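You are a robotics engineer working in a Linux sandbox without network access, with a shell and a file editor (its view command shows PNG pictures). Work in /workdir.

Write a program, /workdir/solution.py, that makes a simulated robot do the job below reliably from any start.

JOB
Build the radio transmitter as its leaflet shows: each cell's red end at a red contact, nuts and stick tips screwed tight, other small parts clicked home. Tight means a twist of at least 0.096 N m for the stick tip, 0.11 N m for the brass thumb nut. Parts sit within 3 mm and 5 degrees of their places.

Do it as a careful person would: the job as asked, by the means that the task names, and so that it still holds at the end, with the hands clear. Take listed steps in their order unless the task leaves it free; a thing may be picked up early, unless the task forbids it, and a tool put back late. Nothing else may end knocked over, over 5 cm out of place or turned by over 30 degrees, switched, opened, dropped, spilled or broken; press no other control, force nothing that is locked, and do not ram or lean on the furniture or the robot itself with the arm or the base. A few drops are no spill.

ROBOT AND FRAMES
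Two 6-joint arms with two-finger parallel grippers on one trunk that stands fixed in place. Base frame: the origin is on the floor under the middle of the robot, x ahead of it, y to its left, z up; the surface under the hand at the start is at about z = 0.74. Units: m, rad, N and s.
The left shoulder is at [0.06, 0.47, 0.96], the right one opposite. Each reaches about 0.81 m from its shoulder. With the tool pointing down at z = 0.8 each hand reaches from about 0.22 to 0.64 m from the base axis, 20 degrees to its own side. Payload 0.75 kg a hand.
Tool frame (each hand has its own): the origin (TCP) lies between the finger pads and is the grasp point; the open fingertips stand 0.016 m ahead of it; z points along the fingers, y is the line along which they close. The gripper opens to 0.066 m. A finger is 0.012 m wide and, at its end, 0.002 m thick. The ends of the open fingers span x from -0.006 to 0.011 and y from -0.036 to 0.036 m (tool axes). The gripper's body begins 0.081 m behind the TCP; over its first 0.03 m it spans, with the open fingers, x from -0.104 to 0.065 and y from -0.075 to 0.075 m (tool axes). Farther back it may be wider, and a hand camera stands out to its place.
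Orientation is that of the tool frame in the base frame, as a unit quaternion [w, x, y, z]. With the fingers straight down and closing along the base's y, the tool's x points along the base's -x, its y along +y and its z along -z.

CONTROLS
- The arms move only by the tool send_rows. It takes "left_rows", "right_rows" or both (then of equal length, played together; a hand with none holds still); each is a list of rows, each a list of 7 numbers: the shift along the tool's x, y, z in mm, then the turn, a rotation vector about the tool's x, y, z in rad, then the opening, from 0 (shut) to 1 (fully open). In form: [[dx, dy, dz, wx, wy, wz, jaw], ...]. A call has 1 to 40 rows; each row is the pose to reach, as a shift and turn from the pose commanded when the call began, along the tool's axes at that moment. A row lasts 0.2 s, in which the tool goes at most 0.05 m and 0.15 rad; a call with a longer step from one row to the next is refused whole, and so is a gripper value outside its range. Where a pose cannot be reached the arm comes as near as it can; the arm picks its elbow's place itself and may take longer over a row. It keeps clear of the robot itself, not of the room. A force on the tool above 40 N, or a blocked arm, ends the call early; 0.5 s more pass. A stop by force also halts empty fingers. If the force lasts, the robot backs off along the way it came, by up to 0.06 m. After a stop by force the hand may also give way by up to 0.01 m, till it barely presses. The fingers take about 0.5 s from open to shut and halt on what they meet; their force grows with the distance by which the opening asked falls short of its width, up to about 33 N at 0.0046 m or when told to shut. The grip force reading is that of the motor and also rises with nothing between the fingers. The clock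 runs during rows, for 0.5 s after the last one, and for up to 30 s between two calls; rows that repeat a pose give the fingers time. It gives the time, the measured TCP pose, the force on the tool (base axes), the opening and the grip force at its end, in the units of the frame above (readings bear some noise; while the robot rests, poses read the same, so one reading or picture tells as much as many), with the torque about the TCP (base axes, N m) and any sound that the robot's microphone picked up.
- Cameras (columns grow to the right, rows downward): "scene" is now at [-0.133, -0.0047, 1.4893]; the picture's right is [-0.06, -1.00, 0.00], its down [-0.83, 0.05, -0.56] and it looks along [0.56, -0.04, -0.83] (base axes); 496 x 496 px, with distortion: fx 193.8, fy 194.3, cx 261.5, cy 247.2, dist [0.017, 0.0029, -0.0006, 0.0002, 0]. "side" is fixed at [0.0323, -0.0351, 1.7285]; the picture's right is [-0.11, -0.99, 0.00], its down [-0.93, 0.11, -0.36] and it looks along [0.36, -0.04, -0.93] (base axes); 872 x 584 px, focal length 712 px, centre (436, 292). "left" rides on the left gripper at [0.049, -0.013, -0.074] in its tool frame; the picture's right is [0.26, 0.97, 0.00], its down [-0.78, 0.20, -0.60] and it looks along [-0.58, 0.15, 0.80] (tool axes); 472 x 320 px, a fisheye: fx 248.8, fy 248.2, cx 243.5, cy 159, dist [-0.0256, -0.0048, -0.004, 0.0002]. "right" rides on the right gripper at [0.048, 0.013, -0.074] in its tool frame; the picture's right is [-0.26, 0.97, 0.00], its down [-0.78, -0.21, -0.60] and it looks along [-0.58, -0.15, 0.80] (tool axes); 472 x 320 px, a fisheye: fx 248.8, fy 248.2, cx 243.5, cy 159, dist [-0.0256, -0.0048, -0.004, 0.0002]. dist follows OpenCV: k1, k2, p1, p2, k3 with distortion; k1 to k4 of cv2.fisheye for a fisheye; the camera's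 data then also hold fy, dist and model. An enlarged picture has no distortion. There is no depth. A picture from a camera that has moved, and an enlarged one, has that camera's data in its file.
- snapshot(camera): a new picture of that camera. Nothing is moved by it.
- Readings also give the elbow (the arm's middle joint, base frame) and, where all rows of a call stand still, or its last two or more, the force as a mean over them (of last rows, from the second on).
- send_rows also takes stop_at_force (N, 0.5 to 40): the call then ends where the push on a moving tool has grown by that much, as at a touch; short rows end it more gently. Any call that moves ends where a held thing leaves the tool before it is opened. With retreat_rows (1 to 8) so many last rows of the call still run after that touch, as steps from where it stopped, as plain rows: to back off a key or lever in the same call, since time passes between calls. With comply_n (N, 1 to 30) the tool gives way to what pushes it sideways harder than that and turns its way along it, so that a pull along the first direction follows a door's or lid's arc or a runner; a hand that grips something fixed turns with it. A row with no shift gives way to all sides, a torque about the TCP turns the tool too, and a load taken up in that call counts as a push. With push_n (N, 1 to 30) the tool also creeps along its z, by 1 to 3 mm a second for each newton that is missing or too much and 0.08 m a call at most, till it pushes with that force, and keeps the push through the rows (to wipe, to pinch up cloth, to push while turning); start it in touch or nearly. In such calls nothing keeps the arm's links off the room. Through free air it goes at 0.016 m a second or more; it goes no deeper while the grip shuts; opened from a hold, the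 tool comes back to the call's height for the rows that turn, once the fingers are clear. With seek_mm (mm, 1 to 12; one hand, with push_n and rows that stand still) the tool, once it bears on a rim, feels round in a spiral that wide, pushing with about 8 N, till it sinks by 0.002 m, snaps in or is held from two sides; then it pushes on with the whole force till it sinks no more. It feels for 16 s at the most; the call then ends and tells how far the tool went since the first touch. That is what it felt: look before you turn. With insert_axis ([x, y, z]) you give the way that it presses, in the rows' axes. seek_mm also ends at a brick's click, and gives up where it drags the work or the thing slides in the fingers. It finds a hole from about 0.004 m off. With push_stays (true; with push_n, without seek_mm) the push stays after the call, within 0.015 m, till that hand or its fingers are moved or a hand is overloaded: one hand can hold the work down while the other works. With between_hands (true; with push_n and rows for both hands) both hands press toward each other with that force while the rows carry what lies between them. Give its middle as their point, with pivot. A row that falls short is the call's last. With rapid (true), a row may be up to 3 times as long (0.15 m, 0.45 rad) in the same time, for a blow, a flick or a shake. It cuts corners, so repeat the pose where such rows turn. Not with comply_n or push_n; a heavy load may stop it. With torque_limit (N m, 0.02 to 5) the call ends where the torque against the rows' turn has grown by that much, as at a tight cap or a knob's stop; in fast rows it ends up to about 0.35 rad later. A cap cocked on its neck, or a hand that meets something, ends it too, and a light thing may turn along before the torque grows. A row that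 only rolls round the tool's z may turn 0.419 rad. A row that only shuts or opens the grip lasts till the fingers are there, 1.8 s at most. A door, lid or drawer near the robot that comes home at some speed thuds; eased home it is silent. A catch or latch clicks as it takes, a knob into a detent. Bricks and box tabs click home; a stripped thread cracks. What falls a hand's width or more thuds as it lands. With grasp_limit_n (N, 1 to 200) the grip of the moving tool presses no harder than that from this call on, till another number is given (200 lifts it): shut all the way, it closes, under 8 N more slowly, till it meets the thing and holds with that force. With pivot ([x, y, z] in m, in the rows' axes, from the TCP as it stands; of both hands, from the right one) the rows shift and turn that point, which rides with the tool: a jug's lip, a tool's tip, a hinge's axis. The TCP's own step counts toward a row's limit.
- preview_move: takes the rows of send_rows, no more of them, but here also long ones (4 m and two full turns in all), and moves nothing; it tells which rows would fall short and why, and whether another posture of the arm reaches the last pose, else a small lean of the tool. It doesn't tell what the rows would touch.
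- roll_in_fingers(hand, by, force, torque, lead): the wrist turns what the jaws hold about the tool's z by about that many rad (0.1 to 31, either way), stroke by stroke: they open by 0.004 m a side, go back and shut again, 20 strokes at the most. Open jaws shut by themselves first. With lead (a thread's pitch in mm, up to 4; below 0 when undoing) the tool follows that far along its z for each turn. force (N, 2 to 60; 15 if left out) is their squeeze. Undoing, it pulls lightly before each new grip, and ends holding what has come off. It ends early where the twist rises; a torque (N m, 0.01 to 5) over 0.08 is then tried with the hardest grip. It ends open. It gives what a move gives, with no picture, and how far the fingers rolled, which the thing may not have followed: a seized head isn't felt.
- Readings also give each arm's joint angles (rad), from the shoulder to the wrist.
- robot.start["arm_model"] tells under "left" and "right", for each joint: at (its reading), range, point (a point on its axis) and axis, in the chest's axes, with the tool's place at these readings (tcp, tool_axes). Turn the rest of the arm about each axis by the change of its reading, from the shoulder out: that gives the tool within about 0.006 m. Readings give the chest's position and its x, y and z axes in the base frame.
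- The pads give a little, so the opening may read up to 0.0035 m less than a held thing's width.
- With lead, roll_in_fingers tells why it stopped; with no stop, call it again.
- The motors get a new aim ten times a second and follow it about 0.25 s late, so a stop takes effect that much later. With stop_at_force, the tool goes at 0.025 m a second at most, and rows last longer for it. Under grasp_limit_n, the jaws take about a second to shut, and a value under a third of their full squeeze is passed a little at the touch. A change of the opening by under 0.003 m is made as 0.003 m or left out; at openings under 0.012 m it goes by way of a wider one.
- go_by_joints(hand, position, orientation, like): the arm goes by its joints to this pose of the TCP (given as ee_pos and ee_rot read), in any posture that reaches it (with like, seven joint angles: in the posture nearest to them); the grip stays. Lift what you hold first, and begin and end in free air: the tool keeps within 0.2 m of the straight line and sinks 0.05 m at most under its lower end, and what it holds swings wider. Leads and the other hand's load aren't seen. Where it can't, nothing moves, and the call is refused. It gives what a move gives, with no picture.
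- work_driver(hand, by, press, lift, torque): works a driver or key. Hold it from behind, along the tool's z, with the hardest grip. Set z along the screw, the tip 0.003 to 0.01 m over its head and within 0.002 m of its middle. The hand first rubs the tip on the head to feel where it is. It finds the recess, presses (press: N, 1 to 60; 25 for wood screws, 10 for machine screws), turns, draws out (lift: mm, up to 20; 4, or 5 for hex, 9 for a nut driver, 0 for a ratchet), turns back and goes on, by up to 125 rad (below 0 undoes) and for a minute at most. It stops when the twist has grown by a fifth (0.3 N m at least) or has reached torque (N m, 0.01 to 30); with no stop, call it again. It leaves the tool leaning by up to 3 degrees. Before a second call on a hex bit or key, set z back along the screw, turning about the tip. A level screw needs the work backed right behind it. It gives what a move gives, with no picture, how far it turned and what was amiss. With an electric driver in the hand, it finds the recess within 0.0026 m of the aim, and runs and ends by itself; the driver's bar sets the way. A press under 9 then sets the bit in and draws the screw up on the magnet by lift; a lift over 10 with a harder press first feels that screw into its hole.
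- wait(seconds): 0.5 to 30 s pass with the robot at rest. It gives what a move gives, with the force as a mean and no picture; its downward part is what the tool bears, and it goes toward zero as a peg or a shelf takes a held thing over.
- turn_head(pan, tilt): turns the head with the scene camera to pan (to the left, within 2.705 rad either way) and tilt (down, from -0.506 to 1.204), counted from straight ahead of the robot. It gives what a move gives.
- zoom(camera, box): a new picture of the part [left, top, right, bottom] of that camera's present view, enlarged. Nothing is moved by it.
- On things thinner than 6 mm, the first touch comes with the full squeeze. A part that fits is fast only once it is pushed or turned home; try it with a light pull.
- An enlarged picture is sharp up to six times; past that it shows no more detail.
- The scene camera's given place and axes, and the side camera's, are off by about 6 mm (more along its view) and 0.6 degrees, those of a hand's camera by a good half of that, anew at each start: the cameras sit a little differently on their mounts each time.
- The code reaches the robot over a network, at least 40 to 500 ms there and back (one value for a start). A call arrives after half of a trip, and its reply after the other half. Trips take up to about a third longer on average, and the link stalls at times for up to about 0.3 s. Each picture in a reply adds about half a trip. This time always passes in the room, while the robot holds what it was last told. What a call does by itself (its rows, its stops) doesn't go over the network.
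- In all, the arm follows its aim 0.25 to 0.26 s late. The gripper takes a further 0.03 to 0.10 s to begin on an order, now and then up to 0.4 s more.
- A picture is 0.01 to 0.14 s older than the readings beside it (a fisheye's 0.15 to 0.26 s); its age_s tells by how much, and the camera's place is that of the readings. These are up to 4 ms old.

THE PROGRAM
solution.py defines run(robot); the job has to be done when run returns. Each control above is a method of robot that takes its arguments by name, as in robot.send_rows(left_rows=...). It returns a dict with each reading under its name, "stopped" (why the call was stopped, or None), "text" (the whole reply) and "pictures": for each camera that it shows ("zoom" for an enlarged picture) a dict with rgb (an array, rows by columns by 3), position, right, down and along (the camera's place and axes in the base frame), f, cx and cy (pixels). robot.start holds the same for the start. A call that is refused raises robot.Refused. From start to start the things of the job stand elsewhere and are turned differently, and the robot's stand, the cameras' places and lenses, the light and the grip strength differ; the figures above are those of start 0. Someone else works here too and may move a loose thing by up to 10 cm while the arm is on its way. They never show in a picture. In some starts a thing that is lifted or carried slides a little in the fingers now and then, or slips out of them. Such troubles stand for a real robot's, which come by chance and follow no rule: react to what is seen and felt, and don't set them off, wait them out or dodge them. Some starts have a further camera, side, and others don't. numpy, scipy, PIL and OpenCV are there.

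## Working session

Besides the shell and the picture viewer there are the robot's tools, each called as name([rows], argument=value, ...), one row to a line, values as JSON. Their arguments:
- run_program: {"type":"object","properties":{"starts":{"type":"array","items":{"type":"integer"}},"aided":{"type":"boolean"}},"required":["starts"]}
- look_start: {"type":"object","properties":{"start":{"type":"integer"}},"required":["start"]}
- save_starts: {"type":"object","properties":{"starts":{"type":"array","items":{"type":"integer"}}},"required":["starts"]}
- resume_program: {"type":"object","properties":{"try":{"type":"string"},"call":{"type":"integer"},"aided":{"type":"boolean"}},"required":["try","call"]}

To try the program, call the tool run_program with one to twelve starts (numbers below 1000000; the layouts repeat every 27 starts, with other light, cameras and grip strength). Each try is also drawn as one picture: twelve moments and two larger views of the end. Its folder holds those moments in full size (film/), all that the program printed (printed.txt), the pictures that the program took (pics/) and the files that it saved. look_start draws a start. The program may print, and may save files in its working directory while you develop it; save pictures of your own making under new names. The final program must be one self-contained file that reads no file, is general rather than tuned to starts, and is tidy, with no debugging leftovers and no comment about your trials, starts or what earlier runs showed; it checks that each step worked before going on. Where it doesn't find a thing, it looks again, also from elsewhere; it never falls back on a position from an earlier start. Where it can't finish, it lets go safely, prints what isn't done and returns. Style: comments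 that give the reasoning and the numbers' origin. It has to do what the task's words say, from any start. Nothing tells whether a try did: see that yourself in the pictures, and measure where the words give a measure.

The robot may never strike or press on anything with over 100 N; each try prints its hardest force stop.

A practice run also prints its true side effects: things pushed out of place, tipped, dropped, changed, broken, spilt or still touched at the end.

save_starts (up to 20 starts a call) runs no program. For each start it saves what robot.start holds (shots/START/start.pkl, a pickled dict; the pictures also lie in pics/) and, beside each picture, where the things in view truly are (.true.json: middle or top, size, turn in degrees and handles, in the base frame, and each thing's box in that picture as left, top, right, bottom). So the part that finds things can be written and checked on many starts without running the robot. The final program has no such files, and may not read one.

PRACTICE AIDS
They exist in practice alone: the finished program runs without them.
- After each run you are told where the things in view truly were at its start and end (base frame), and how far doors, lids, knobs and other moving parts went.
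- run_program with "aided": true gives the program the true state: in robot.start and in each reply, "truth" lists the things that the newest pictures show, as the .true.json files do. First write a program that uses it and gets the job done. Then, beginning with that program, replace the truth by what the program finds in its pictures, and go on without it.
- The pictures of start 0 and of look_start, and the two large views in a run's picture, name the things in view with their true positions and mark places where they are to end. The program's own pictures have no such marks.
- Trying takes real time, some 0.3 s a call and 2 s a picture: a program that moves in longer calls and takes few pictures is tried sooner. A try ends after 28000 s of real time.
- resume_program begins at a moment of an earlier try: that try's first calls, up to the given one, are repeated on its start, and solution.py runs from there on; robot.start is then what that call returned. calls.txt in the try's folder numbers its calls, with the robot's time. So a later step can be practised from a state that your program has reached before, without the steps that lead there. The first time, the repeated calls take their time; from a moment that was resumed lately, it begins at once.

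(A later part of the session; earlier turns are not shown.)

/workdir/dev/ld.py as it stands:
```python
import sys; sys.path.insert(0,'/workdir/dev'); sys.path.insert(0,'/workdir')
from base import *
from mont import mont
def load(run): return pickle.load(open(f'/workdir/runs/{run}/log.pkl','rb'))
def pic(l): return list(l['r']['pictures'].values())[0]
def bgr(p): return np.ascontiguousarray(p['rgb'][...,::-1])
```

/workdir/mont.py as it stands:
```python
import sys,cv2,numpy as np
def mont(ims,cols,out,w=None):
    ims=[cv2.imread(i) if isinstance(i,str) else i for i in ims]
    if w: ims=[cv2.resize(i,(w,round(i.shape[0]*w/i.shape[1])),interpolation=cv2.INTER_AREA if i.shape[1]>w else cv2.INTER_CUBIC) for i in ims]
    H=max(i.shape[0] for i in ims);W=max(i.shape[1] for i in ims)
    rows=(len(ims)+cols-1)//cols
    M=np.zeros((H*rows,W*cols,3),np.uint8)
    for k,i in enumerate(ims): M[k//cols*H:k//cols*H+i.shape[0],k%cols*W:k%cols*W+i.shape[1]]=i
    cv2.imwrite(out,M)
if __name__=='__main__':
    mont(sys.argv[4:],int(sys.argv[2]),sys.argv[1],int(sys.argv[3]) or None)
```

View /tmp/case_006_start0.png

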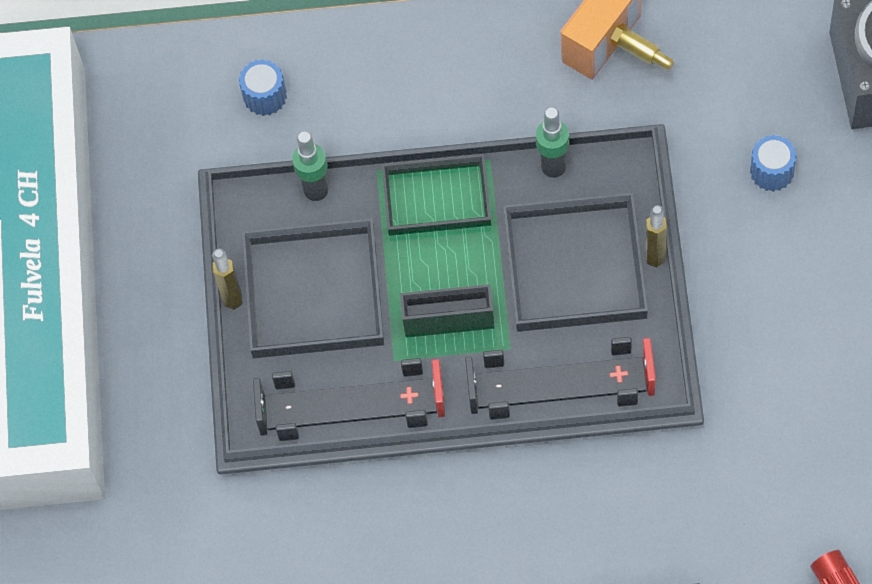

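View /tmp/case_006_start1.png

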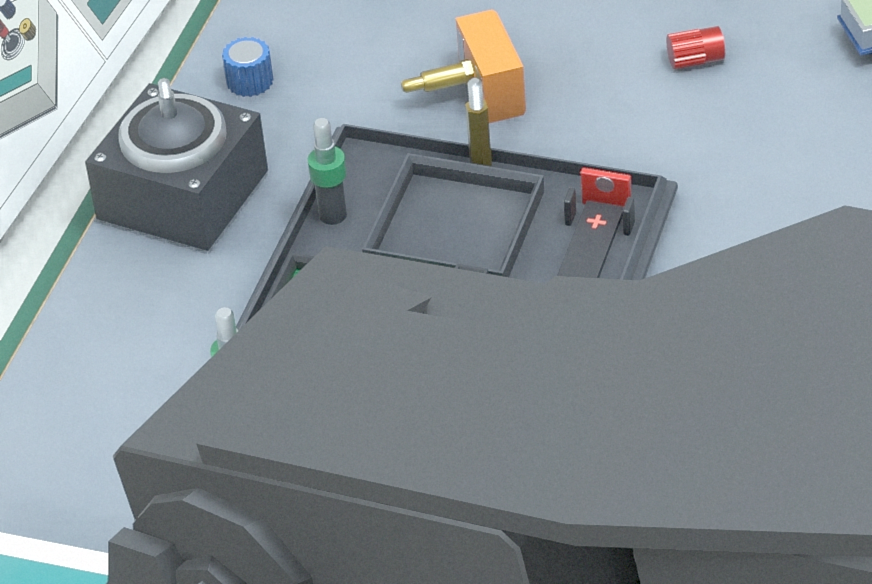

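View /tmp/m.png

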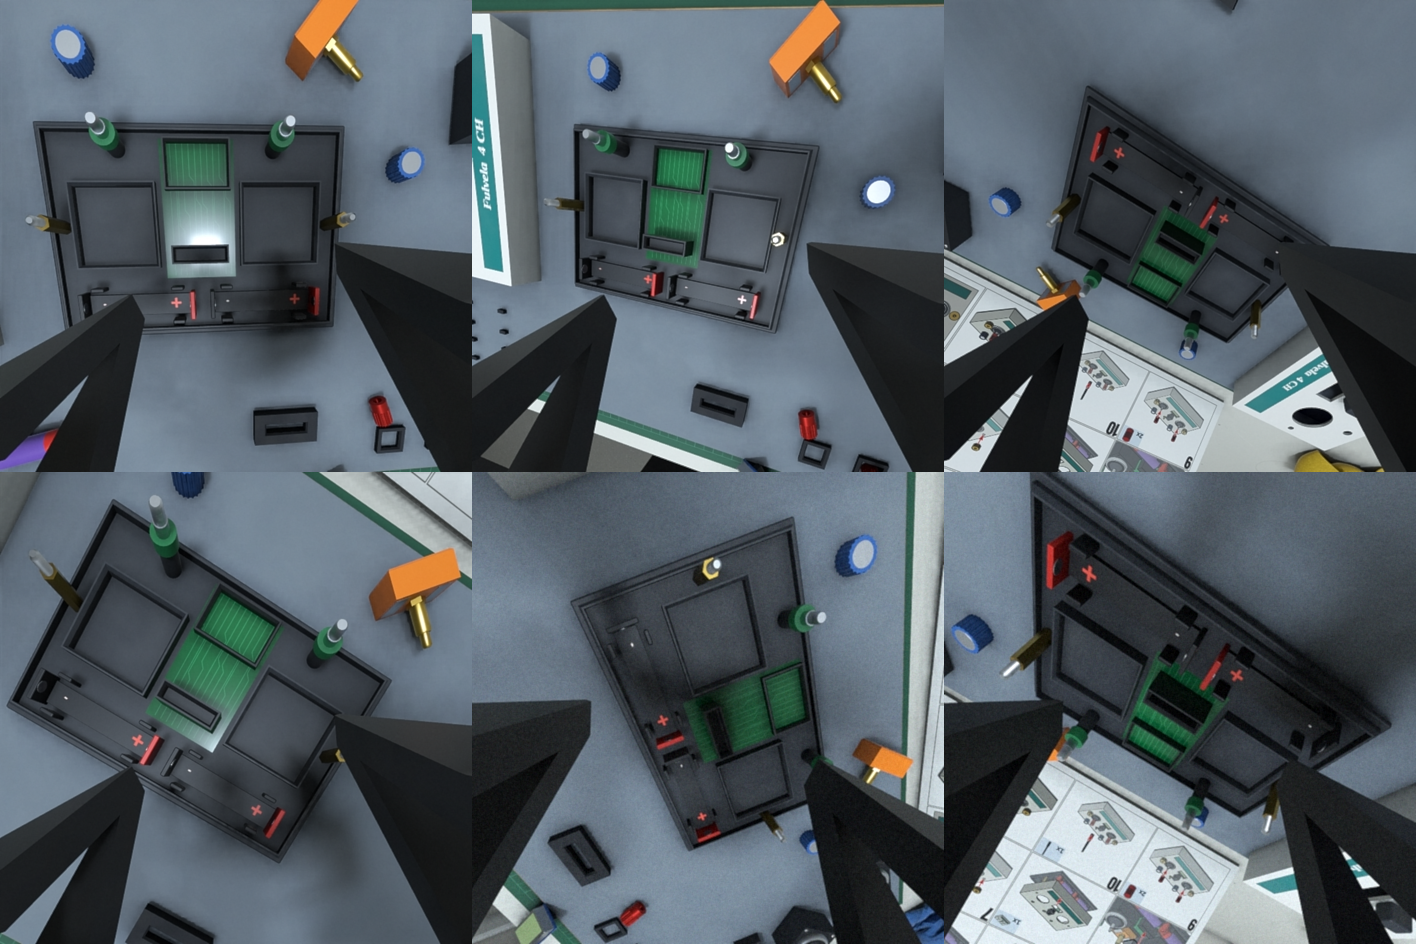

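```bash
cd /workdir; cat > /tmp/a.py <<'E'
import sys; sys.path.insert(0,'/workdir/dev')
from ld import *
p=[pic(l) for l in load('006_start0')['log'] if l.get('tag')=='case'][0]
K=np.array([[p['f'],0,p['cx']],[0,p['f'],p['cy']],[0,0,1]])
R=np.array([p['right'],p['down'],p['along']]); C=(p['position']-[0.485,-0.02,0.748])*1000
def bp(u,v,z):
    d=R.T@np.linalg.inv(K)@[u,v,1]; return C+d*(z-C[2])/d[2]
cs=[(199,170),(664,124),(703,422),(217,471)]
P=np.array([bp(*c,4) for c in cs]); print(P); o=P.mean(0); o[2]=0; C-=o
print(np.array([bp(*c,4) for c in cs]))
def vert(b,t):
    B=bp(*b,4); zs=np.arange(0,70,0.1); e=[np.linalg.norm(bp(*t,z)[:2]-B[:2]) for z in zs]; return B,zs[np.argmin(e)]
print('stickL front wall', vert((254,359),(252,351)), vert((384,346),(383,338)))
for n,pts,z in [('stickL',[(245,234),(372,221),(383,338),(252,351)],10),('stickR',[(506,207),(631,196),(647,311),(517,323)],10),
  ('radio',[(384,165),(484,156),(491,218),(388,228)],9),('disp',[(402,293),(491,285),(493,311),(404,320)],18),
  ('pcb',[(377,168),(492,160),(510,350),(394,361)],4),('rim',[(207,171),(656,127),(692,411),(225,455)],9),
  ('pot',[(305,137),(552,113)],51),('stud',[(219,254),(657,210)],48),('pot base',[(316,190),(553,166)],4),('stud base',[(232,300),(656,258)],4),
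  ('plus',[(409,396),(619,374)],6),('minus',[(289,407),(499,386)],6),('red',[(434,361),(441,404),(645,340),(653,383)],22),('blk',[(255,379),(258,421),(468,357),(472,400)],22),
  ('clip',[(273,374),(293,372),(277,428),(297,426),(402,362),(420,360),(407,415),(426,413),(484,353),(612,340),(637,392)],16)]:
    print(n,np.round([bp(*q,z)[:2] for q in pts],1).tolist())
print(vert((405,337),(404,320)),vert((389,234),(388,228)),vert((445,416),(443,404)),vert((277,388),(274,375)))
E
python3 /tmp/a.py
```

```text
[[ 72.5177  90.7028   4.    ]
 [ 72.1322 -98.7786   4.    ]
 [-59.7958 -98.0612   4.    ]
 [-58.886   91.4954   4.    ]]
[[ 66.0256  94.3632   4.    ]
 [ 65.6402 -95.1182   4.    ]
 [-66.2878 -94.4008   4.    ]
 [-65.378   95.1558   4.    ]]
stickL front wall (array([-19.7682,  77.7836,   4.    ]), np.float64(11.700000000000001)) (array([-19.9731,  26.4879,   4.    ]), np.float64(11.600000000000001))
stickL [[32.2, 77.2], [32.2, 26.5], [-19.2, 26.4], [-19.0, 77.8]]
stickR [[32.4, -27.3], [31.6, -77.5], [-19.4, -77.9], [-18.7, -26.5]]
radio [[57.2, 19.6], [56.7, -20.8], [28.7, -20.9], [28.9, 20.4]]
disp [[-4.5, 17.0], [-5.0, -17.9], [-16.2, -17.6], [-16.1, 17.3]]
pcb [[58.8, 22.7], [57.2, -23.9], [-27.3, -22.7], [-26.8, 23.1]]
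rim [[62.5, 90.6], [62.0, -91.3], [-63.2, -90.3], [-61.1, 91.1]]
pot [[50.4, 47.7], [50.1, -48.4]]
stud [[5.6, 84.1], [5.3, -84.2]]
pot base [[51.7, 48.0], [51.7, -48.1]]
stud base [[6.7, 84.8], [6.0, -84.7]]
plus [[-43.2, 18.5], [-43.2, -64.1]]
minus [[-42.6, 65.4], [-43.0, -16.9]]
red [[-36.6, 7.1], [-54.8, 6.1], [-37.0, -74.9], [-55.3, -75.8]]
blk [[-36.3, 76.3], [-53.9, 76.3], [-36.4, -6.1], [-54.5, -5.9]]
clip [[-32.3, 69.8], [-32.4, 62.0], [-55.1, 69.8], [-55.1, 62.1], [-32.9, 19.6], [-32.9, 12.6], [-55.3, 19.6], [-55.3, 12.3], [-32.7, -12.4], [-32.9, -62.5], [-55.8, -69.6]]
(array([-17.0402,  17.9264,   4.    ]), np.float64(19.900000000000002)) (array([28.6815, 20.3989,  4.    ]), np.float64(9.4)) (array([-52.4099,   5.3275,   4.    ]), np.float64(16.2)) (array([-33.1611,  69.6507,   4.    ]), np.float64(16.7))
```

```bash
mkdir -p /workdir/src; cd /workdir; cat > src/10_geometry.py <<'E'
# ----------------------------------------------------------------------------------------------
# Rigid motions. Poses are 4 x 4 matrices, lengths are in mm and angles in rad throughout.
# ----------------------------------------------------------------------------------------------

DEG = np.pi / 180
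EX, EY, EZ = np.eye(3)


def unit(v):
    return np.asarray(v, float) / max(np.linalg.norm(v), 1e-12)


def rot(v):
    """Rotation matrix of a rotation vector."""
    return cv2.Rodrigues(np.asarray(v, float))[0]


def rotvec(R):
    return Rotation.from_matrix(R).as_rotvec()


def angle_between(a, b):
    return float(np.arccos(np.clip(unit(a) @ unit(b), -1, 1)))


def swing(a, b):
    """The smallest rotation that takes direction a to direction b."""
    axis = np.cross(a, b)
    if np.linalg.norm(axis) < 1e-9:
        axis = np.cross(a, EX if abs(unit(a)[0]) < 0.9 else EY)
    return rot(unit(axis) * angle_between(a, b))


def pose(p=(0, 0, 0), R=None):
    T = np.eye(4)
    T[:3, 3] = p
    if R is not None:
        T[:3, :3] = R
    return T


def inv(T):
    return pose(-T[:3, :3].T @ T[:3, 3], T[:3, :3].T)


def apply(T, points):
    return np.asarray(points, float) @ T[:3, :3].T + T[:3, 3]


def shifted(T, d):
    return pose(T[:3, 3] + d, T[:3, :3])


def about(pivot, R):
    """The motion that turns everything by R about a point."""
    return pose(pivot - R @ pivot, R)


def nudged(T, d):
    """T shifted by d[:3] and turned about its own origin by d[3:], both in the outer axes."""
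    return pose(T[:3, 3] + d[:3], rot(d[3:]) @ T[:3, :3])


def gap(T, U):
    """The nudge that takes T to U."""
    return np.r_[U[:3, 3] - T[:3, 3], rotvec(U[:3, :3] @ T[:3, :3].T)]


def skew(v):
    return np.array([[0, -v[2], v[1]], [v[2], 0, -v[0]], [-v[1], v[0], 0]])


def spread(mm, degrees, axes=None):
    """Covariance of a nudge with these standard deviations (one or three each) along the axes."""
    C = np.diag(np.r_[np.ones(3) * mm, np.ones(3) * degrees * DEG] ** 2)
    if axes is None:
        return C
    A = np.kron(np.eye(2), axes)
    return A @ C @ A.T


# ----------------------------------------------------------------------------------------------
# Shapes: a mesh is a list of convex pieces, which can be drawn and have edges to look for.
# ----------------------------------------------------------------------------------------------

class Piece:
    """The convex solid between a lower and an upper ring of points (counter-clockwise from above).

    On a round piece the edges between the side faces count only where they form the outline.
    """

    def __init__(self, low, high, colour, top=None, bottom=None, is_round=False):
        self.low, self.high, self.is_round = np.array(low, float), np.array(high, float), is_round
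        self.colours = colour, top or colour, bottom or colour

    def moved(self, T):
        return Piece(apply(T, self.low), apply(T, self.high), *self.colours, self.is_round)


def ring(points, z):
    return np.c_[points, np.full(len(points), z)]


def block(x, y, dx, dy, z0, z1, colour, top=None):
    corners = np.array([[-1, -1], [1, -1], [1, 1], [-1, 1]]) * [dx / 2, dy / 2] + [x, y]
    return Piece(ring(corners, z0), ring(corners, z1), colour, top)


def rod(r, z0, z1, colour, at=(0, 0), r1=None, sides=24, top=None, bottom=None, phase=0.0):
    a = phase + np.arange(sides) * 2 * np.pi / sides
    circle = np.c_[np.cos(a), np.sin(a)]
    return Piece(ring(circle * r + at, z0), ring(circle * (r if r1 is None else r1) + at, z1),
                 colour, top, bottom, sides > 8)


def fence(x, y, dx, dy, wall, z0, z1, colour):
    """Four walls round an opening of dx by dy."""
    return ([block(x + s * (dx + wall) / 2, y, wall, dy + 2 * wall, z0, z1, colour) for s in (-1, 1)]
            + [block(x, y + s * (dy + wall) / 2, dx, wall, z0, z1, colour) for s in (-1, 1)])


class Mesh:
    def __init__(self, pieces):
        self.pieces = pieces
        self.faces, colours, ends, sides, smooth = [], [], [], [], []
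        for piece in pieces:
            low, high, n, k = piece.low, piece.high, len(piece.low), len(self.faces)
            self.faces += [high, low[::-1]]
            colours += [piece.colours[1], piece.colours[2]] + [piece.colours[0]] * n
            for i in range(n):
                j = (i + 1) % n
                self.faces.append(np.array([low[i], low[j], high[j], high[i]]))
                ends += [(high[i], high[j]), (low[i], low[j]), (low[j], high[j])]
                sides += [(k + 2 + i, k), (k + 2 + i, k + 1), (k + 2 + i, k + 2 + j)]
                smooth += [False, False, piece.is_round]
        self.colours, self.ends = np.array(colours, np.float32), np.array(ends)
        self.sides, self.smooth = np.array(sides), np.array(smooth)
        self.normals = np.array([unit(np.cross(f[len(f) // 2] - f[0], f[3 * len(f) // 4] - f[len(f) // 4]))
                                 for f in self.faces])
        self.levels = np.array([n @ f.mean(0) for n, f in zip(self.normals, self.faces)])
        self.points = np.vstack(self.faces)
        self.first = np.cumsum([0] + [len(f) for f in self.faces])
E
cat > src/20_vision.py <<'E'
# ----------------------------------------------------------------------------------------------
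# Seeing: draw the shapes as a camera would see them, then move them till their edges lie on the
# picture's edges.
# ----------------------------------------------------------------------------------------------

class View:
    """An undistorted picture and the camera's pose T (x right, y down, z along its sight)."""

    def __init__(self, rgb, f, cx, cy, T):
        self.rgb, self.f, self.centre, self.T = rgb, f, np.array([cx, cy]), T
        self.size = rgb.shape[1::-1]
        self.tone = cv2.GaussianBlur(tone(rgb), (0, 0), 0.7)

    def project(self, points):
        c = apply(inv(self.T), points)
        return self.f * c[..., :2] / np.maximum(c[..., 2:], 1e-3) + self.centre

    def ray(self, pixel):
        return self.T[:3, :3] @ unit(np.r_[(np.asarray(pixel) - self.centre) / self.f, 1])

    def on_level(self, pixel, z):
        d = self.ray(pixel)
        return self.T[:3, 3] + d * (z - self.T[2, 3]) / d[2]

    def inside(self, pixels, margin=0):
        return np.all((pixels >= margin) & (pixels <= np.array(self.size) - 1 - margin), axis=-1)


def tone(rgb):
    """Brightness on a scale where a step is a ratio, so edges of black plastic count as well."""
    return np.log(np.asarray(rgb, np.float32) + 25)


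def clip_near(points, near=4.0):
    kept = []
    for a, b in zip(points, np.roll(points, -1, 0)):
        if a[2] >= near:
            kept.append(a)
        if (a[2] >= near) != (b[2] >= near):
            kept.append(a + (b - a) * (near - a[2]) / (b[2] - a[2]))
    return np.array(kept)


class Drawing:
    """What a view would show of things [(mesh, pose)]: colour, 1 / depth and whose each pixel is."""

    def __init__(self, view, things, over=None):
        W, H = view.size
        if over is None:
            self.rgb = np.full((H, W, 3), TABLE_WHITE, np.float32)
            self.nearness = np.zeros((H, W), np.float32)
        else:
            self.rgb, self.nearness = over.rgb.copy(), over.nearness.copy()
        self.owner = np.full((H, W), -1, np.int16)
        self.paint = np.zeros((H, W, 3), np.float32)
        xs = ((np.arange(W) - view.centre[0]) / view.f).astype(np.float32)
        ys = ((np.arange(H) - view.centre[1]) / view.f).astype(np.float32)
        for number, (mesh, T) in enumerate(things):
            M = inv(view.T) @ T
            normals = mesh.normals @ M[:3, :3].T
            levels = mesh.levels + normals @ M[:3, 3]
            points = apply(M, mesh.points)
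            pixels = view.f * points[:, :2] / np.maximum(points[:, 2:], 4.0) + view.centre
            starts = mesh.first[:-1]
            low, high = np.minimum.reduceat(pixels, starts), np.maximum.reduceat(pixels, starts)
            cut = np.minimum.reduceat(points[:, 2], starts) < 4.0
            shown = (levels < -1e-6) & (np.maximum.reduceat(points[:, 2], starts) > 4.0)
            shown &= cut | np.all((high >= 0) & (low < view.size), 1)
            # The room is lit from above: upright faces come out about half as bright as level ones.
            shade = 0.58 + 0.42 * np.clip(mesh.normals @ T[2, :3], -0.3, 1)
            for k in np.flatnonzero(shown):
                corners = pixels[mesh.first[k]:mesh.first[k + 1]]
                if cut[k]:
                    clipped = clip_near(points[mesh.first[k]:mesh.first[k + 1]])
                    corners = view.f * clipped[:, :2] / clipped[:, 2:] + view.centre
                x0, y0 = np.maximum(corners.min(0), 0).astype(int)
                x1, y1 = np.minimum(corners.max(0) + 2, view.size).astype(int)
                if x1 <= x0 or y1 <= y0:
                    continue
                mask = np.zeros((y1 - y0, x1 - x0), np.uint8)
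                cv2.fillConvexPoly(mask, np.round((corners - (x0, y0)) * 16).astype(np.int32), 1, shift=4)
                a, b, c = (normals[k] / levels[k]).astype(np.float32)
                near = np.minimum((a * xs[x0:x1] + c)[None] + (b * ys[y0:y1])[:, None],
                                  1 / max(points[mesh.first[k]:mesh.first[k + 1], 2].min(), 4.0))
                box = np.s_[y0:y1, x0:x1]
                mask = (mask > 0) & (near > self.nearness[box])
                np.copyto(self.nearness[box], near, where=mask)
                self.rgb[box][mask] = mesh.colours[k] * shade[k]
                self.owner[box][mask] = number


def sample(image, pixels):
    pixels = pixels.astype(np.float32)
    return cv2.remap(image, pixels[..., 0], pixels[..., 1], cv2.INTER_LINEAR, borderMode=cv2.BORDER_REPLICATE)


class Edges:
    """Points on the visible edges of a mesh, each with the picture's profile across its edge."""

    def __init__(self, view, mesh, T, drawing, reach, most=700):
        eye = apply(inv(T), view.T[:3, 3])
        facing = (mesh.normals @ eye > mesh.levels)[mesh.sides]
        which = np.flatnonzero(np.where(mesh.smooth, facing.sum(1) == 1, facing.any(1)))
        depth = apply(inv(view.T) @ T, mesh.ends[which])[..., 2]
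        which = which[depth.min(1) > 8]
        ends = view.project(apply(T, mesh.ends[which]))
        length = np.minimum(np.linalg.norm(ends[:, 1] - ends[:, 0], axis=1), 1500)
        # One point every 4 px along all the edges laid end to end.
        total = np.cumsum(length)
        at = np.arange(2.0, total[-1] if len(total) else 0, 4.0)
        k = np.searchsorted(total, at)
        share = 1 - (total[k] - at) / length[k]
        local = mesh.ends[which[k], 0] * (1 - share[:, None]) + mesh.ends[which[k], 1] * share[:, None]
        world = apply(T, local)
        pixels = view.project(world)
        along = (ends[k, 1] - ends[k, 0]) / np.linalg.norm(ends[k, 1] - ends[k, 0], axis=1)[:, None]
        across = along[:, ::-1] * [1, -1]
        keep = view.inside(pixels, 4)
        self.count = 0
        if keep.sum() < 3:
            return
        edge, share, local, world, pixels, along, across = (
            v[keep] for v in (which[k], share, local, world, pixels, along, across))
        depth = apply(inv(view.T), world)[:, 2]
        # An edge shows where nothing stands before it and the drawing's colour changes across it.
        both = pixels[:, None] + np.array([-1.6, 1.6])[:, None] * across[:, None]
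        column, row = np.round(both).astype(int).transpose(2, 0, 1)
        behind = 1 / np.maximum(drawing.nearness[row, column], 1e-9)
        step = np.diff(tone(drawing.rgb[row, column]), axis=1)[:, 0]
        contrast = np.linalg.norm(step, axis=1)
        slack = 1.0 + 5 * depth / view.f
        keep = (behind.min(1) > depth - 2.5 * slack) & (contrast > 0.12) & (drawing.owner[row, column] >= 0).any(1)
        keep &= behind.max(1) > depth - 0.5 * slack
        keep = np.flatnonzero(keep)
        keep = keep[np.linspace(0, len(keep) - 1, min(len(keep), most)).astype(int)]
        self.count = len(keep)
        if not self.count:
            return
        self.view, self.edge, self.share, self.local = view, edge[keep], share[keep], local[keep]
        self.pixels, self.across, self.reach = pixels[keep], across[keep], reach
        self.contrast = contrast[keep]
        offsets = np.arange(-reach - 1, reach + 2)[:, None] * self.across[:, None] + self.pixels[:, None]
        profile = sum(sample(view.tone, offsets + s * along[keep][:, None]) for s in (-1.3, 0, 1.3)) / 3
        slope = (profile[:, 2:] - profile[:, :-2]) / 2
        # Only a step of the expected sense counts; a fair one scores about 1, however strong.
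        self.rise = np.einsum('ntc,nc->nt', slope, step[keep] / self.contrast[:, None])
        self.score = np.tanh(np.maximum(self.rise, 0) / (0.03 + 0.09 * self.contrast[:, None]))

    def offsets(self, T):
        """How far the points have moved across their edges at pose T, and the rate per nudge."""
        view, world = self.view, apply(T, self.local)
        c = apply(inv(view.T), world)
        moved = np.sum((view.project(world) - self.pixels) * self.across, 1)
        rate = np.c_[self.across, -np.sum(self.across * c[:, :2], 1) / c[:, 2]] * (view.f / c[:, 2:])
        rate = rate @ view.T[:3, :3].T
        return moved, np.c_[rate, np.cross(world - T[:3, 3], rate)]

    def nearest_step(self, moved, width):
        """For each point the likeliest step within about width px of where it is, and its score."""
        rise, t = self.rise, np.arange(-self.reach + 1, self.reach)
        peak = (rise[:, 1:-1] >= rise[:, :-2]) & (rise[:, 1:-1] > rise[:, 2:])
        merit = peak * self.score[:, 1:-1] * np.exp(-0.5 * ((t - moved[:, None]) / width) ** 2)
        k, rows = merit.argmax(1), np.arange(self.count)
        a, b, c = rise[rows, k], rise[rows, k + 1], rise[rows, k + 2]
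        fine = np.clip(0.5 * (a - c) / np.minimum(a - 2 * b + c, -1e-6), -0.5, 0.5)
        return t[k] + fine, self.score[rows, k + 1] * (merit[rows, k] > 0.01)


def search(edge_sets, T, cov, rng):
    """The nudge, of those that cov allows, that puts the most edge points on steps in the pictures."""
    rates = np.vstack([e.offsets(T)[1] for e in edge_sets])
    scores = np.vstack([e.score for e in edge_sets])
    some = np.linspace(0, len(rates) - 1, min(len(rates), 260)).astype(int)
    rates, scores, reach = rates[some], scores[some], edge_sets[0].reach
    root = np.linalg.cholesky(cov + 1e-12 * np.eye(6))
    rates = (rates @ root).astype(np.float32)
    rows = np.arange(len(rates)) * (2 * reach + 1)
    # Steps in the search shrink fastest along the directions that move the picture most.
    gains, axes = np.linalg.eigh(rates.T @ rates / len(rates))
    gains = np.sqrt(np.maximum(gains, 1e-9))
    crowd = rng.normal(size=(1500, 6)) * 1.1
    crowd[0] = 0
    for blur in (5.0, 3.5, 2.4, 1.6, 1.1, 0.8):
        if blur > 0.45 * reach:
            continue
        half = int(2.5 * blur) + 1
        bell = np.exp(-0.5 * (np.arange(-half, half + 1) / blur) ** 2)
        padded = np.pad(scores, ((0, 0), (half, half)))
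        table = np.max([w * padded[:, i:i + 2 * reach + 1] for i, w in enumerate(bell)], axis=0)
        table[:, [0, -1]] = 0
        for _ in range(2):
            at = np.clip(np.round(crowd.astype(np.float32) @ rates.T).astype(np.int32) + reach, 0, 2 * reach)
            merit = table.ravel()[at + rows].mean(1) - 0.004 * np.sum(crowd ** 2, 1)
            best = crowd[np.argsort(-merit)[:40]]
            steps = rng.normal(size=(40, 14, 6)) * np.minimum(0.6 * blur / gains, 0.6) @ axes.T
            crowd = np.vstack([best, (best[:, None] + steps).reshape(-1, 6)])
    return root @ crowd[0]


@dataclass
class Fit:
    T: np.ndarray
    cov: np.ndarray
    match: float        # share of the edge points that lie on a step in the picture
    count: int


def align(views, mesh, T, cov, backdrops=None, rounds=2, seek=True):
    """The mesh's pose that fits the views, starting from T with covariance cov.

    backdrops holds, for each view, a Drawing of everything else, which may hide parts of the mesh.
    """
    backdrops = backdrops or [None] * len(views)
    start, prior, rng = T, np.linalg.inv(cov + 1e-12 * np.eye(6)), np.random.default_rng(0)
    fit = Fit(T, cov, 0.0, 0)

    def edges(reach):
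        found = [Edges(v, mesh, T, Drawing(v, [(mesh, T)], b), reach) for v, b in zip(views, backdrops)]
        return [e for e in found if e.count]

    if seek:
        sets = edges(2)
        if not sets:
            return fit
        rates = np.vstack([e.offsets(T)[1] for e in sets])
        doubt = np.sqrt(np.percentile(np.sum(rates @ cov * rates, 1), 80))
        T = nudged(T, search(edges(int(np.clip(3 * doubt, 6, 60))), T, cov, rng))
    for turn in range(rounds):
        sets = edges(7)
        count = sum(e.count for e in sets)
        if count < 8:
            return fit
        for width in (2.5, 1.8, 1.3, 1.0) if turn == 0 else (1.5, 1.0, 0.8, 0.8):
            information, pull, hits = np.zeros((6, 6)), np.zeros(6), 0.0
            for e in sets:
                moved, rate = e.offsets(T)
                found, score = e.nearest_step(moved, width)
                weight = score / (1 + ((found - moved) / (0.7 * width)) ** 2) ** 2
                # Neighbouring points err together (blur, bevels), so each counts as 1.5 px of noise.
                information += rate.T * weight @ rate / 1.5 ** 2
                pull += rate.T @ (weight * (found - moved)) / 1.5 ** 2
                hits += np.sum((score > 0.35) & (np.abs(found - moved) < 1.3))
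            after = np.linalg.inv(information + prior)
            T = nudged(T, after @ (pull + prior @ gap(T, start)))
        fit = Fit(T, after, hits / count, count)
    return fit
E
cat > dev/models.py <<'E'
TABLE_WHITE=(190,195,195)
GREY=(112,128,148); BLACK=(52,54,62); GREEN=(45,125,75); RED=(190,40,40); SILVER=(170,175,185); BRASS=(150,120,45)
CASE_P=dict(px=132,py=190,pz=4,rim_x=121.,rim_y=179.,rim_w=2,rim_z=9,sx=6.5,sy=52,s_in=47.5,s_w=2,s_z=11,rx=43,r_inx=25,r_iny=37,r_w=2,r_z=9.5,
 dx=-11,d_inx=7.5,d_iny=31,d_w=2,d_z=19,d_in_z=12,pcb_x=15.5,pcb_dx=85,pcb_dy=46,pcb_z=4.3,pot_x=51,pot_y=48,pot_r=4.5,pot_z=33,pot_gr=6,pot_gz=39,pot_cr=3.2,pot_cz=42,pot_sr=2.9,pot_top=51,
 st_x=6,st_y=84.5,st_r=4,st_z=38,st_tr=2.2,st_top=48,cx=-44.5,cy=41,c_in=67,c_w=2.5,c_dx=18,c_z=21,bed_dx=14,bed_z=6,clip_x=10.5,clip_w=2,clip_y=25,clip_dy=8,clip_z=16)
def case_pieces(P):
    P=type('P',(),P)
    o=[block(0,0,P.px,P.py,0,P.pz,BLACK), block(P.pcb_x,0,P.pcb_dx,P.pcb_dy,P.pz,P.pcb_z,GREEN)]
    o+=fence(0,0,P.rim_x,P.rim_y,P.rim_w,P.pz,P.rim_z,BLACK)
    o+=fence(P.rx,0,P.r_inx,P.r_iny,P.r_w,P.pcb_z,P.r_z,BLACK)
    o+=fence(P.dx,0,P.d_inx,P.d_iny,P.d_w,P.pcb_z,P.d_z,BLACK)+[block(P.dx,0,P.d_inx,P.d_iny,P.pcb_z,P.d_in_z,(30,31,36))]
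    for s in (1,-1):
        o+=fence(P.sx,s*P.sy,P.s_in,P.s_in,P.s_w,P.pz,P.s_z,BLACK)
        at=(P.pot_x,s*P.pot_y)
        o+=[rod(P.pot_r,P.pz,P.pot_z,BLACK,at),rod(P.pot_gr,P.pot_z,P.pot_gz,GREEN,at),rod(P.pot_sr,P.pot_gz,P.pot_top,SILVER,at)]
        at=(P.st_x,s*P.st_y)
        o+=[rod(P.st_r,P.pz,P.st_z,BRASS,at,sides=6,phase=np.pi/6*1),rod(P.st_tr,P.st_z,P.st_top,SILVER,at)]
        y=s*P.cy
        o+=[block(P.cx,y,P.bed_dx,P.c_in,P.pz,P.bed_z,BLACK),block(P.cx,y-(P.c_in+P.c_w)/2,P.c_dx,P.c_w,P.pz,P.c_z,RED),block(P.cx,y+(P.c_in+P.c_w)/2,P.c_dx,P.c_w,P.pz,P.c_z,BLACK)]
        o+=[block(P.cx+a*P.clip_x,y+b*P.clip_y,P.clip_w,P.clip_dy,P.pz,P.clip_z,BLACK) for a in (1,-1) for b in (1,-1)]
    return o
BOARD=Mesh([block(-30,0,340,600,-7,0,(140,105,60),GREY)])
def finger_pieces(w):
    o=[]
    for s in (1,-1):
        def rect(x0,x1,t,z):
            y0,y1=sorted((s*w/2,s*(w/2+t))); return ring([[x0,y0],[x1,y0],[x1,y1],[x0,y1]],z)
        o.append(Piece(rect(-25,28,24,-45),rect(-6,11,2.5,16),(40,40,42)))
    return o
E
cat > dev/core.py <<'E'
import sys; sys.path.insert(0,'/workdir/dev'); sys.path.insert(0,'/workdir')
import numpy as np, cv2, pickle, time
from dataclasses import dataclass
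from scipy.spatial.transform import Rotation
from mont import mont
np.set_printoptions(precision=2,suppress=True,linewidth=200)
for f in ['src/10_geometry.py','src/20_vision.py','dev/models.py']: exec(compile(open('/workdir/'+f).read(),f,'exec'))
def load(run): return pickle.load(open(f'/workdir/runs/{run}/log.pkl','rb'))
def pic(l): return list(l['r']['pictures'].values())[0]
def q2R(q): return Rotation.from_quat([q[1],q[2],q[3],q[0]]).as_matrix()
def orth(R):
    u,s,v=np.linalg.svd(R); return u@v
def mkview(p,origin=(0,0,0),half=0.0):
    return View(p['rgb'],p['f'],p['cx']-half,p['cy']-half,pose(np.array(p['position'])*1000-origin,orth(np.c_[p['right'],p['down'],p['along']])))
def toolpose(r,h,origin=(0,0,0)): return pose(np.array(r[h+'_ee_pos'])*1000-origin,q2R(r[h+'_ee_rot']))
def overlay(v,things,back=None,scale=2,gamma=0.65,crop=None):
    im=(255*(v.rgb[...,::-1]/255.)**gamma).astype(np.uint8)
    im=cv2.resize(im,None,fx=scale,fy=scale,interpolation=cv2.INTER_CUBIC)
    for i,(m,T) in enumerate(things):
        b=Drawing(v,[t for j,t in enumerate(things) if j!=i],back)
        e=Edges(v,m,T,Drawing(v,[(m,T)],b),7,3000)
        if not e.count: continue
        f,s=e.nearest_step(np.zeros(e.count),1.5)
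        for p,ff,ss in zip(e.pixels,f,s):
            q=np.round((p+0.5)*scale-0.5).astype(int)
            im[q[1]:q[1]+2,q[0]:q[0]+2]=(0,255,0) if ss>0.35 and abs(ff)<1.3 else (0,0,255)
    return im
E
cat > /tmp/a.py <<'E'
import sys; sys.path.insert(0,'/workdir/dev')
from core import *
O=np.array([485,-20,748.])
M=Mesh(case_pieces(CASE_P))
ims=[];out=[]
for run in ['006_start0','006_start1','006_start27']:
  L=[l for l in load(run)['log'] if l.get('tag','').startswith('hand')]
  for i,l in enumerate(L):
    h=l['tag'].split()[1]
    v=mkview(pic(l),O); tp=toolpose(l['last'],h,O); T0=v.T.copy()
    F=Mesh(finger_pieces(66))
    t=time.time()
    for cov in (spread(7,2.5),spread(2,1)):
        tp2=v.T@inv(T0)@tp
        back=Drawing(v,[(BOARD,np.eye(4)),(F,tp2)])
        fit=align([v],M,np.eye(4),cov,[back])
        v.T=inv(fit.T)@v.T
    tp2=v.T@inv(T0)@tp
    g=gap(tp,tp2)
    if run=='006_start0': print(h,round(fit.match,2),fit.count,g[:3],g[3:]/DEG,round(time.time()-t,2))
    out.append((run,i,v.T,fit.match))
    if i in(0,2,17) and run=='006_start0': ims.append(overlay(v,[(M,np.eye(4)),(F,tp2)],Drawing(v,[(BOARD,np.eye(4))]),scale=1.6))
    if i==0 and run=='006_start0': ims.append(cv2.resize(Drawing(v,[(M,np.eye(4)),(F,tp2),(BOARD,np.eye(4))]).rgb[...,::-1].astype(np.uint8),None,fx=1.6,fy=1.6))
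mont(ims,2,'/tmp/m.png'); pickle.dump(out,open('/tmp/cams.pkl','wb')); print(np.array([o[3] for o in out]))
E
python3 /tmp/a.py
```

```text
right 0.77 700 [ 4.   -4.98 -0.43] [ 0.26  0.28 -2.92] 0.18
right 0.71 700 [ 4.72 -4.34 -3.06] [ 0.38  2.45 -2.44] 0.17
right 0.83 700 [ 2.11 -3.37 -0.28] [-0.31  0.43 -3.  ] 0.21
right 0.68 700 [ 4.98 -5.53 -1.96] [ 0.43  1.36 -2.73] 0.29
right 0.8 700 [ 3.52 -1.67  0.15] [-0.88  1.61 -2.58] 0.23
right 0.84 700 [ 1.7  -3.84 -0.65] [-0.21  1.26 -2.93] 0.26
right 0.75 700 [ 0.81 -2.57  0.56] [-1.05  1.95 -2.22] 0.24
right 0.74 700 [ 5.75 -5.96 -1.14] [ 0.21  2.13 -2.74] 0.29
right 0.77 700 [ 2.39 -3.61 -0.81] [-0.7   1.35 -2.67] 0.31
right 0.76 700 [-0.24 -2.16 -0.38] [-0.8   1.78 -2.37] 0.34
right 0.7 700 [ 2.61 -5.19 -2.57] [ 0.07  0.51 -2.85] 0.27
right 0.81 700 [ 2.83 -3.79 -1.28] [ 0.12  0.35 -2.97] 0.16
right 0.83 700 [ 4.38 -2.5  -0.65] [-0.32  2.37 -2.3 ] 0.28
right 0.76 700 [ 4.47 -5.37 -0.98] [ 0.29  0.76 -2.89] 0.24
right 0.78 700 [ 0.86 -2.57 -1.05] [-0.72  0.69 -2.83] 0.16
right 0.8 700 [ 4.74 -6.09 -0.99] [ 0.53  0.66 -2.87] 0.18
left 0.8 700 [ 4.83 -4.58 -9.77] [ 1.73 -1.16  2.26] 0.18
left 0.66 700 [ 8.9   3.12 -7.68] [ 1.18 -1.41  1.32] 0.2
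left 0.69 700 [  8.17  -3.08 -11.55] [3.08 0.17 2.  ] 0.19
left 0.76 700 [ -5.48  -4.63 -14.84] [2.18 1.88 0.14] 0.18
left 0.76 700 [ -0.52  -6.94 -10.61] [2.94 0.34 1.59] 0.18
left 0.6 700 [ 1.84 -7.5  -9.58] [2.45 0.34 0.87] 0.2
left 0.73 700 [  1.41  -6.31 -10.67] [ 2.23 -0.18  1.51] 0.23
left 0.72 700 [ -1.46  -2.44 -11.72] [ 1.88 -0.12  1.68] 0.27
left 0.69 700 [10.34  1.58 -5.2 ] [ 1.18 -2.45  2.09] 0.3
left 0.73 700 [  4.34  -4.37 -11.83] [3.35 0.75 1.05] 0.3
left 0.65 700 [ -3.1   -5.66 -12.46] [ 1.67 -0.26  0.92] 0.28
left 0.7 700 [ -5.71  -2.35 -15.82] [1.81 0.84 0.03] 0.29
left 0.69 700 [ -5.7   -2.11 -16.38] [2.56 1.88 0.19] 0.27
left 0.71 700 [ -6.35  -2.65 -14.94] [2.06 1.61 0.25] 0.3
left 0.73 700 [ 1.93 -7.65 -9.26] [2.44 0.03 1.03] 0.26
left 0.78 700 [ 3.12 -3.4  -8.11] [-0.25 -2.88  1.23] 0.25
[0.77 0.71 0.83 0.68 0.8  0.84 0.75 0.74 0.77 0.76 0.7  0.81 0.83 0.76 0.78 0.8  0.8  0.66 0.69 0.76 0.76 0.6  0.73 0.72 0.69 0.73 0.65 0.7  0.69 0.71 0.73 0.78 0.76 0.71 0.79 0.65 0.81 0.81 0.71
 0.72 0.76 0.75 0.72 0.78 0.82 0.77 0.76 0.74 0.76 0.64 0.75 0.67 0.69 0.65 0.71 0.72 0.64 0.68 0.65 0.7  0.65 0.72 0.76 0.63 0.77 0.66 0.79 0.7  0.8  0.82 0.68 0.68 0.73 0.72 0.72 0.77 0.8  0.75
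 0.75 0.76 0.82 0.7  0.76 0.79 0.79 0.71 0.77 0.74 0.71 0.77 0.73 0.76 0.74 0.73 0.79 0.8 ]
```

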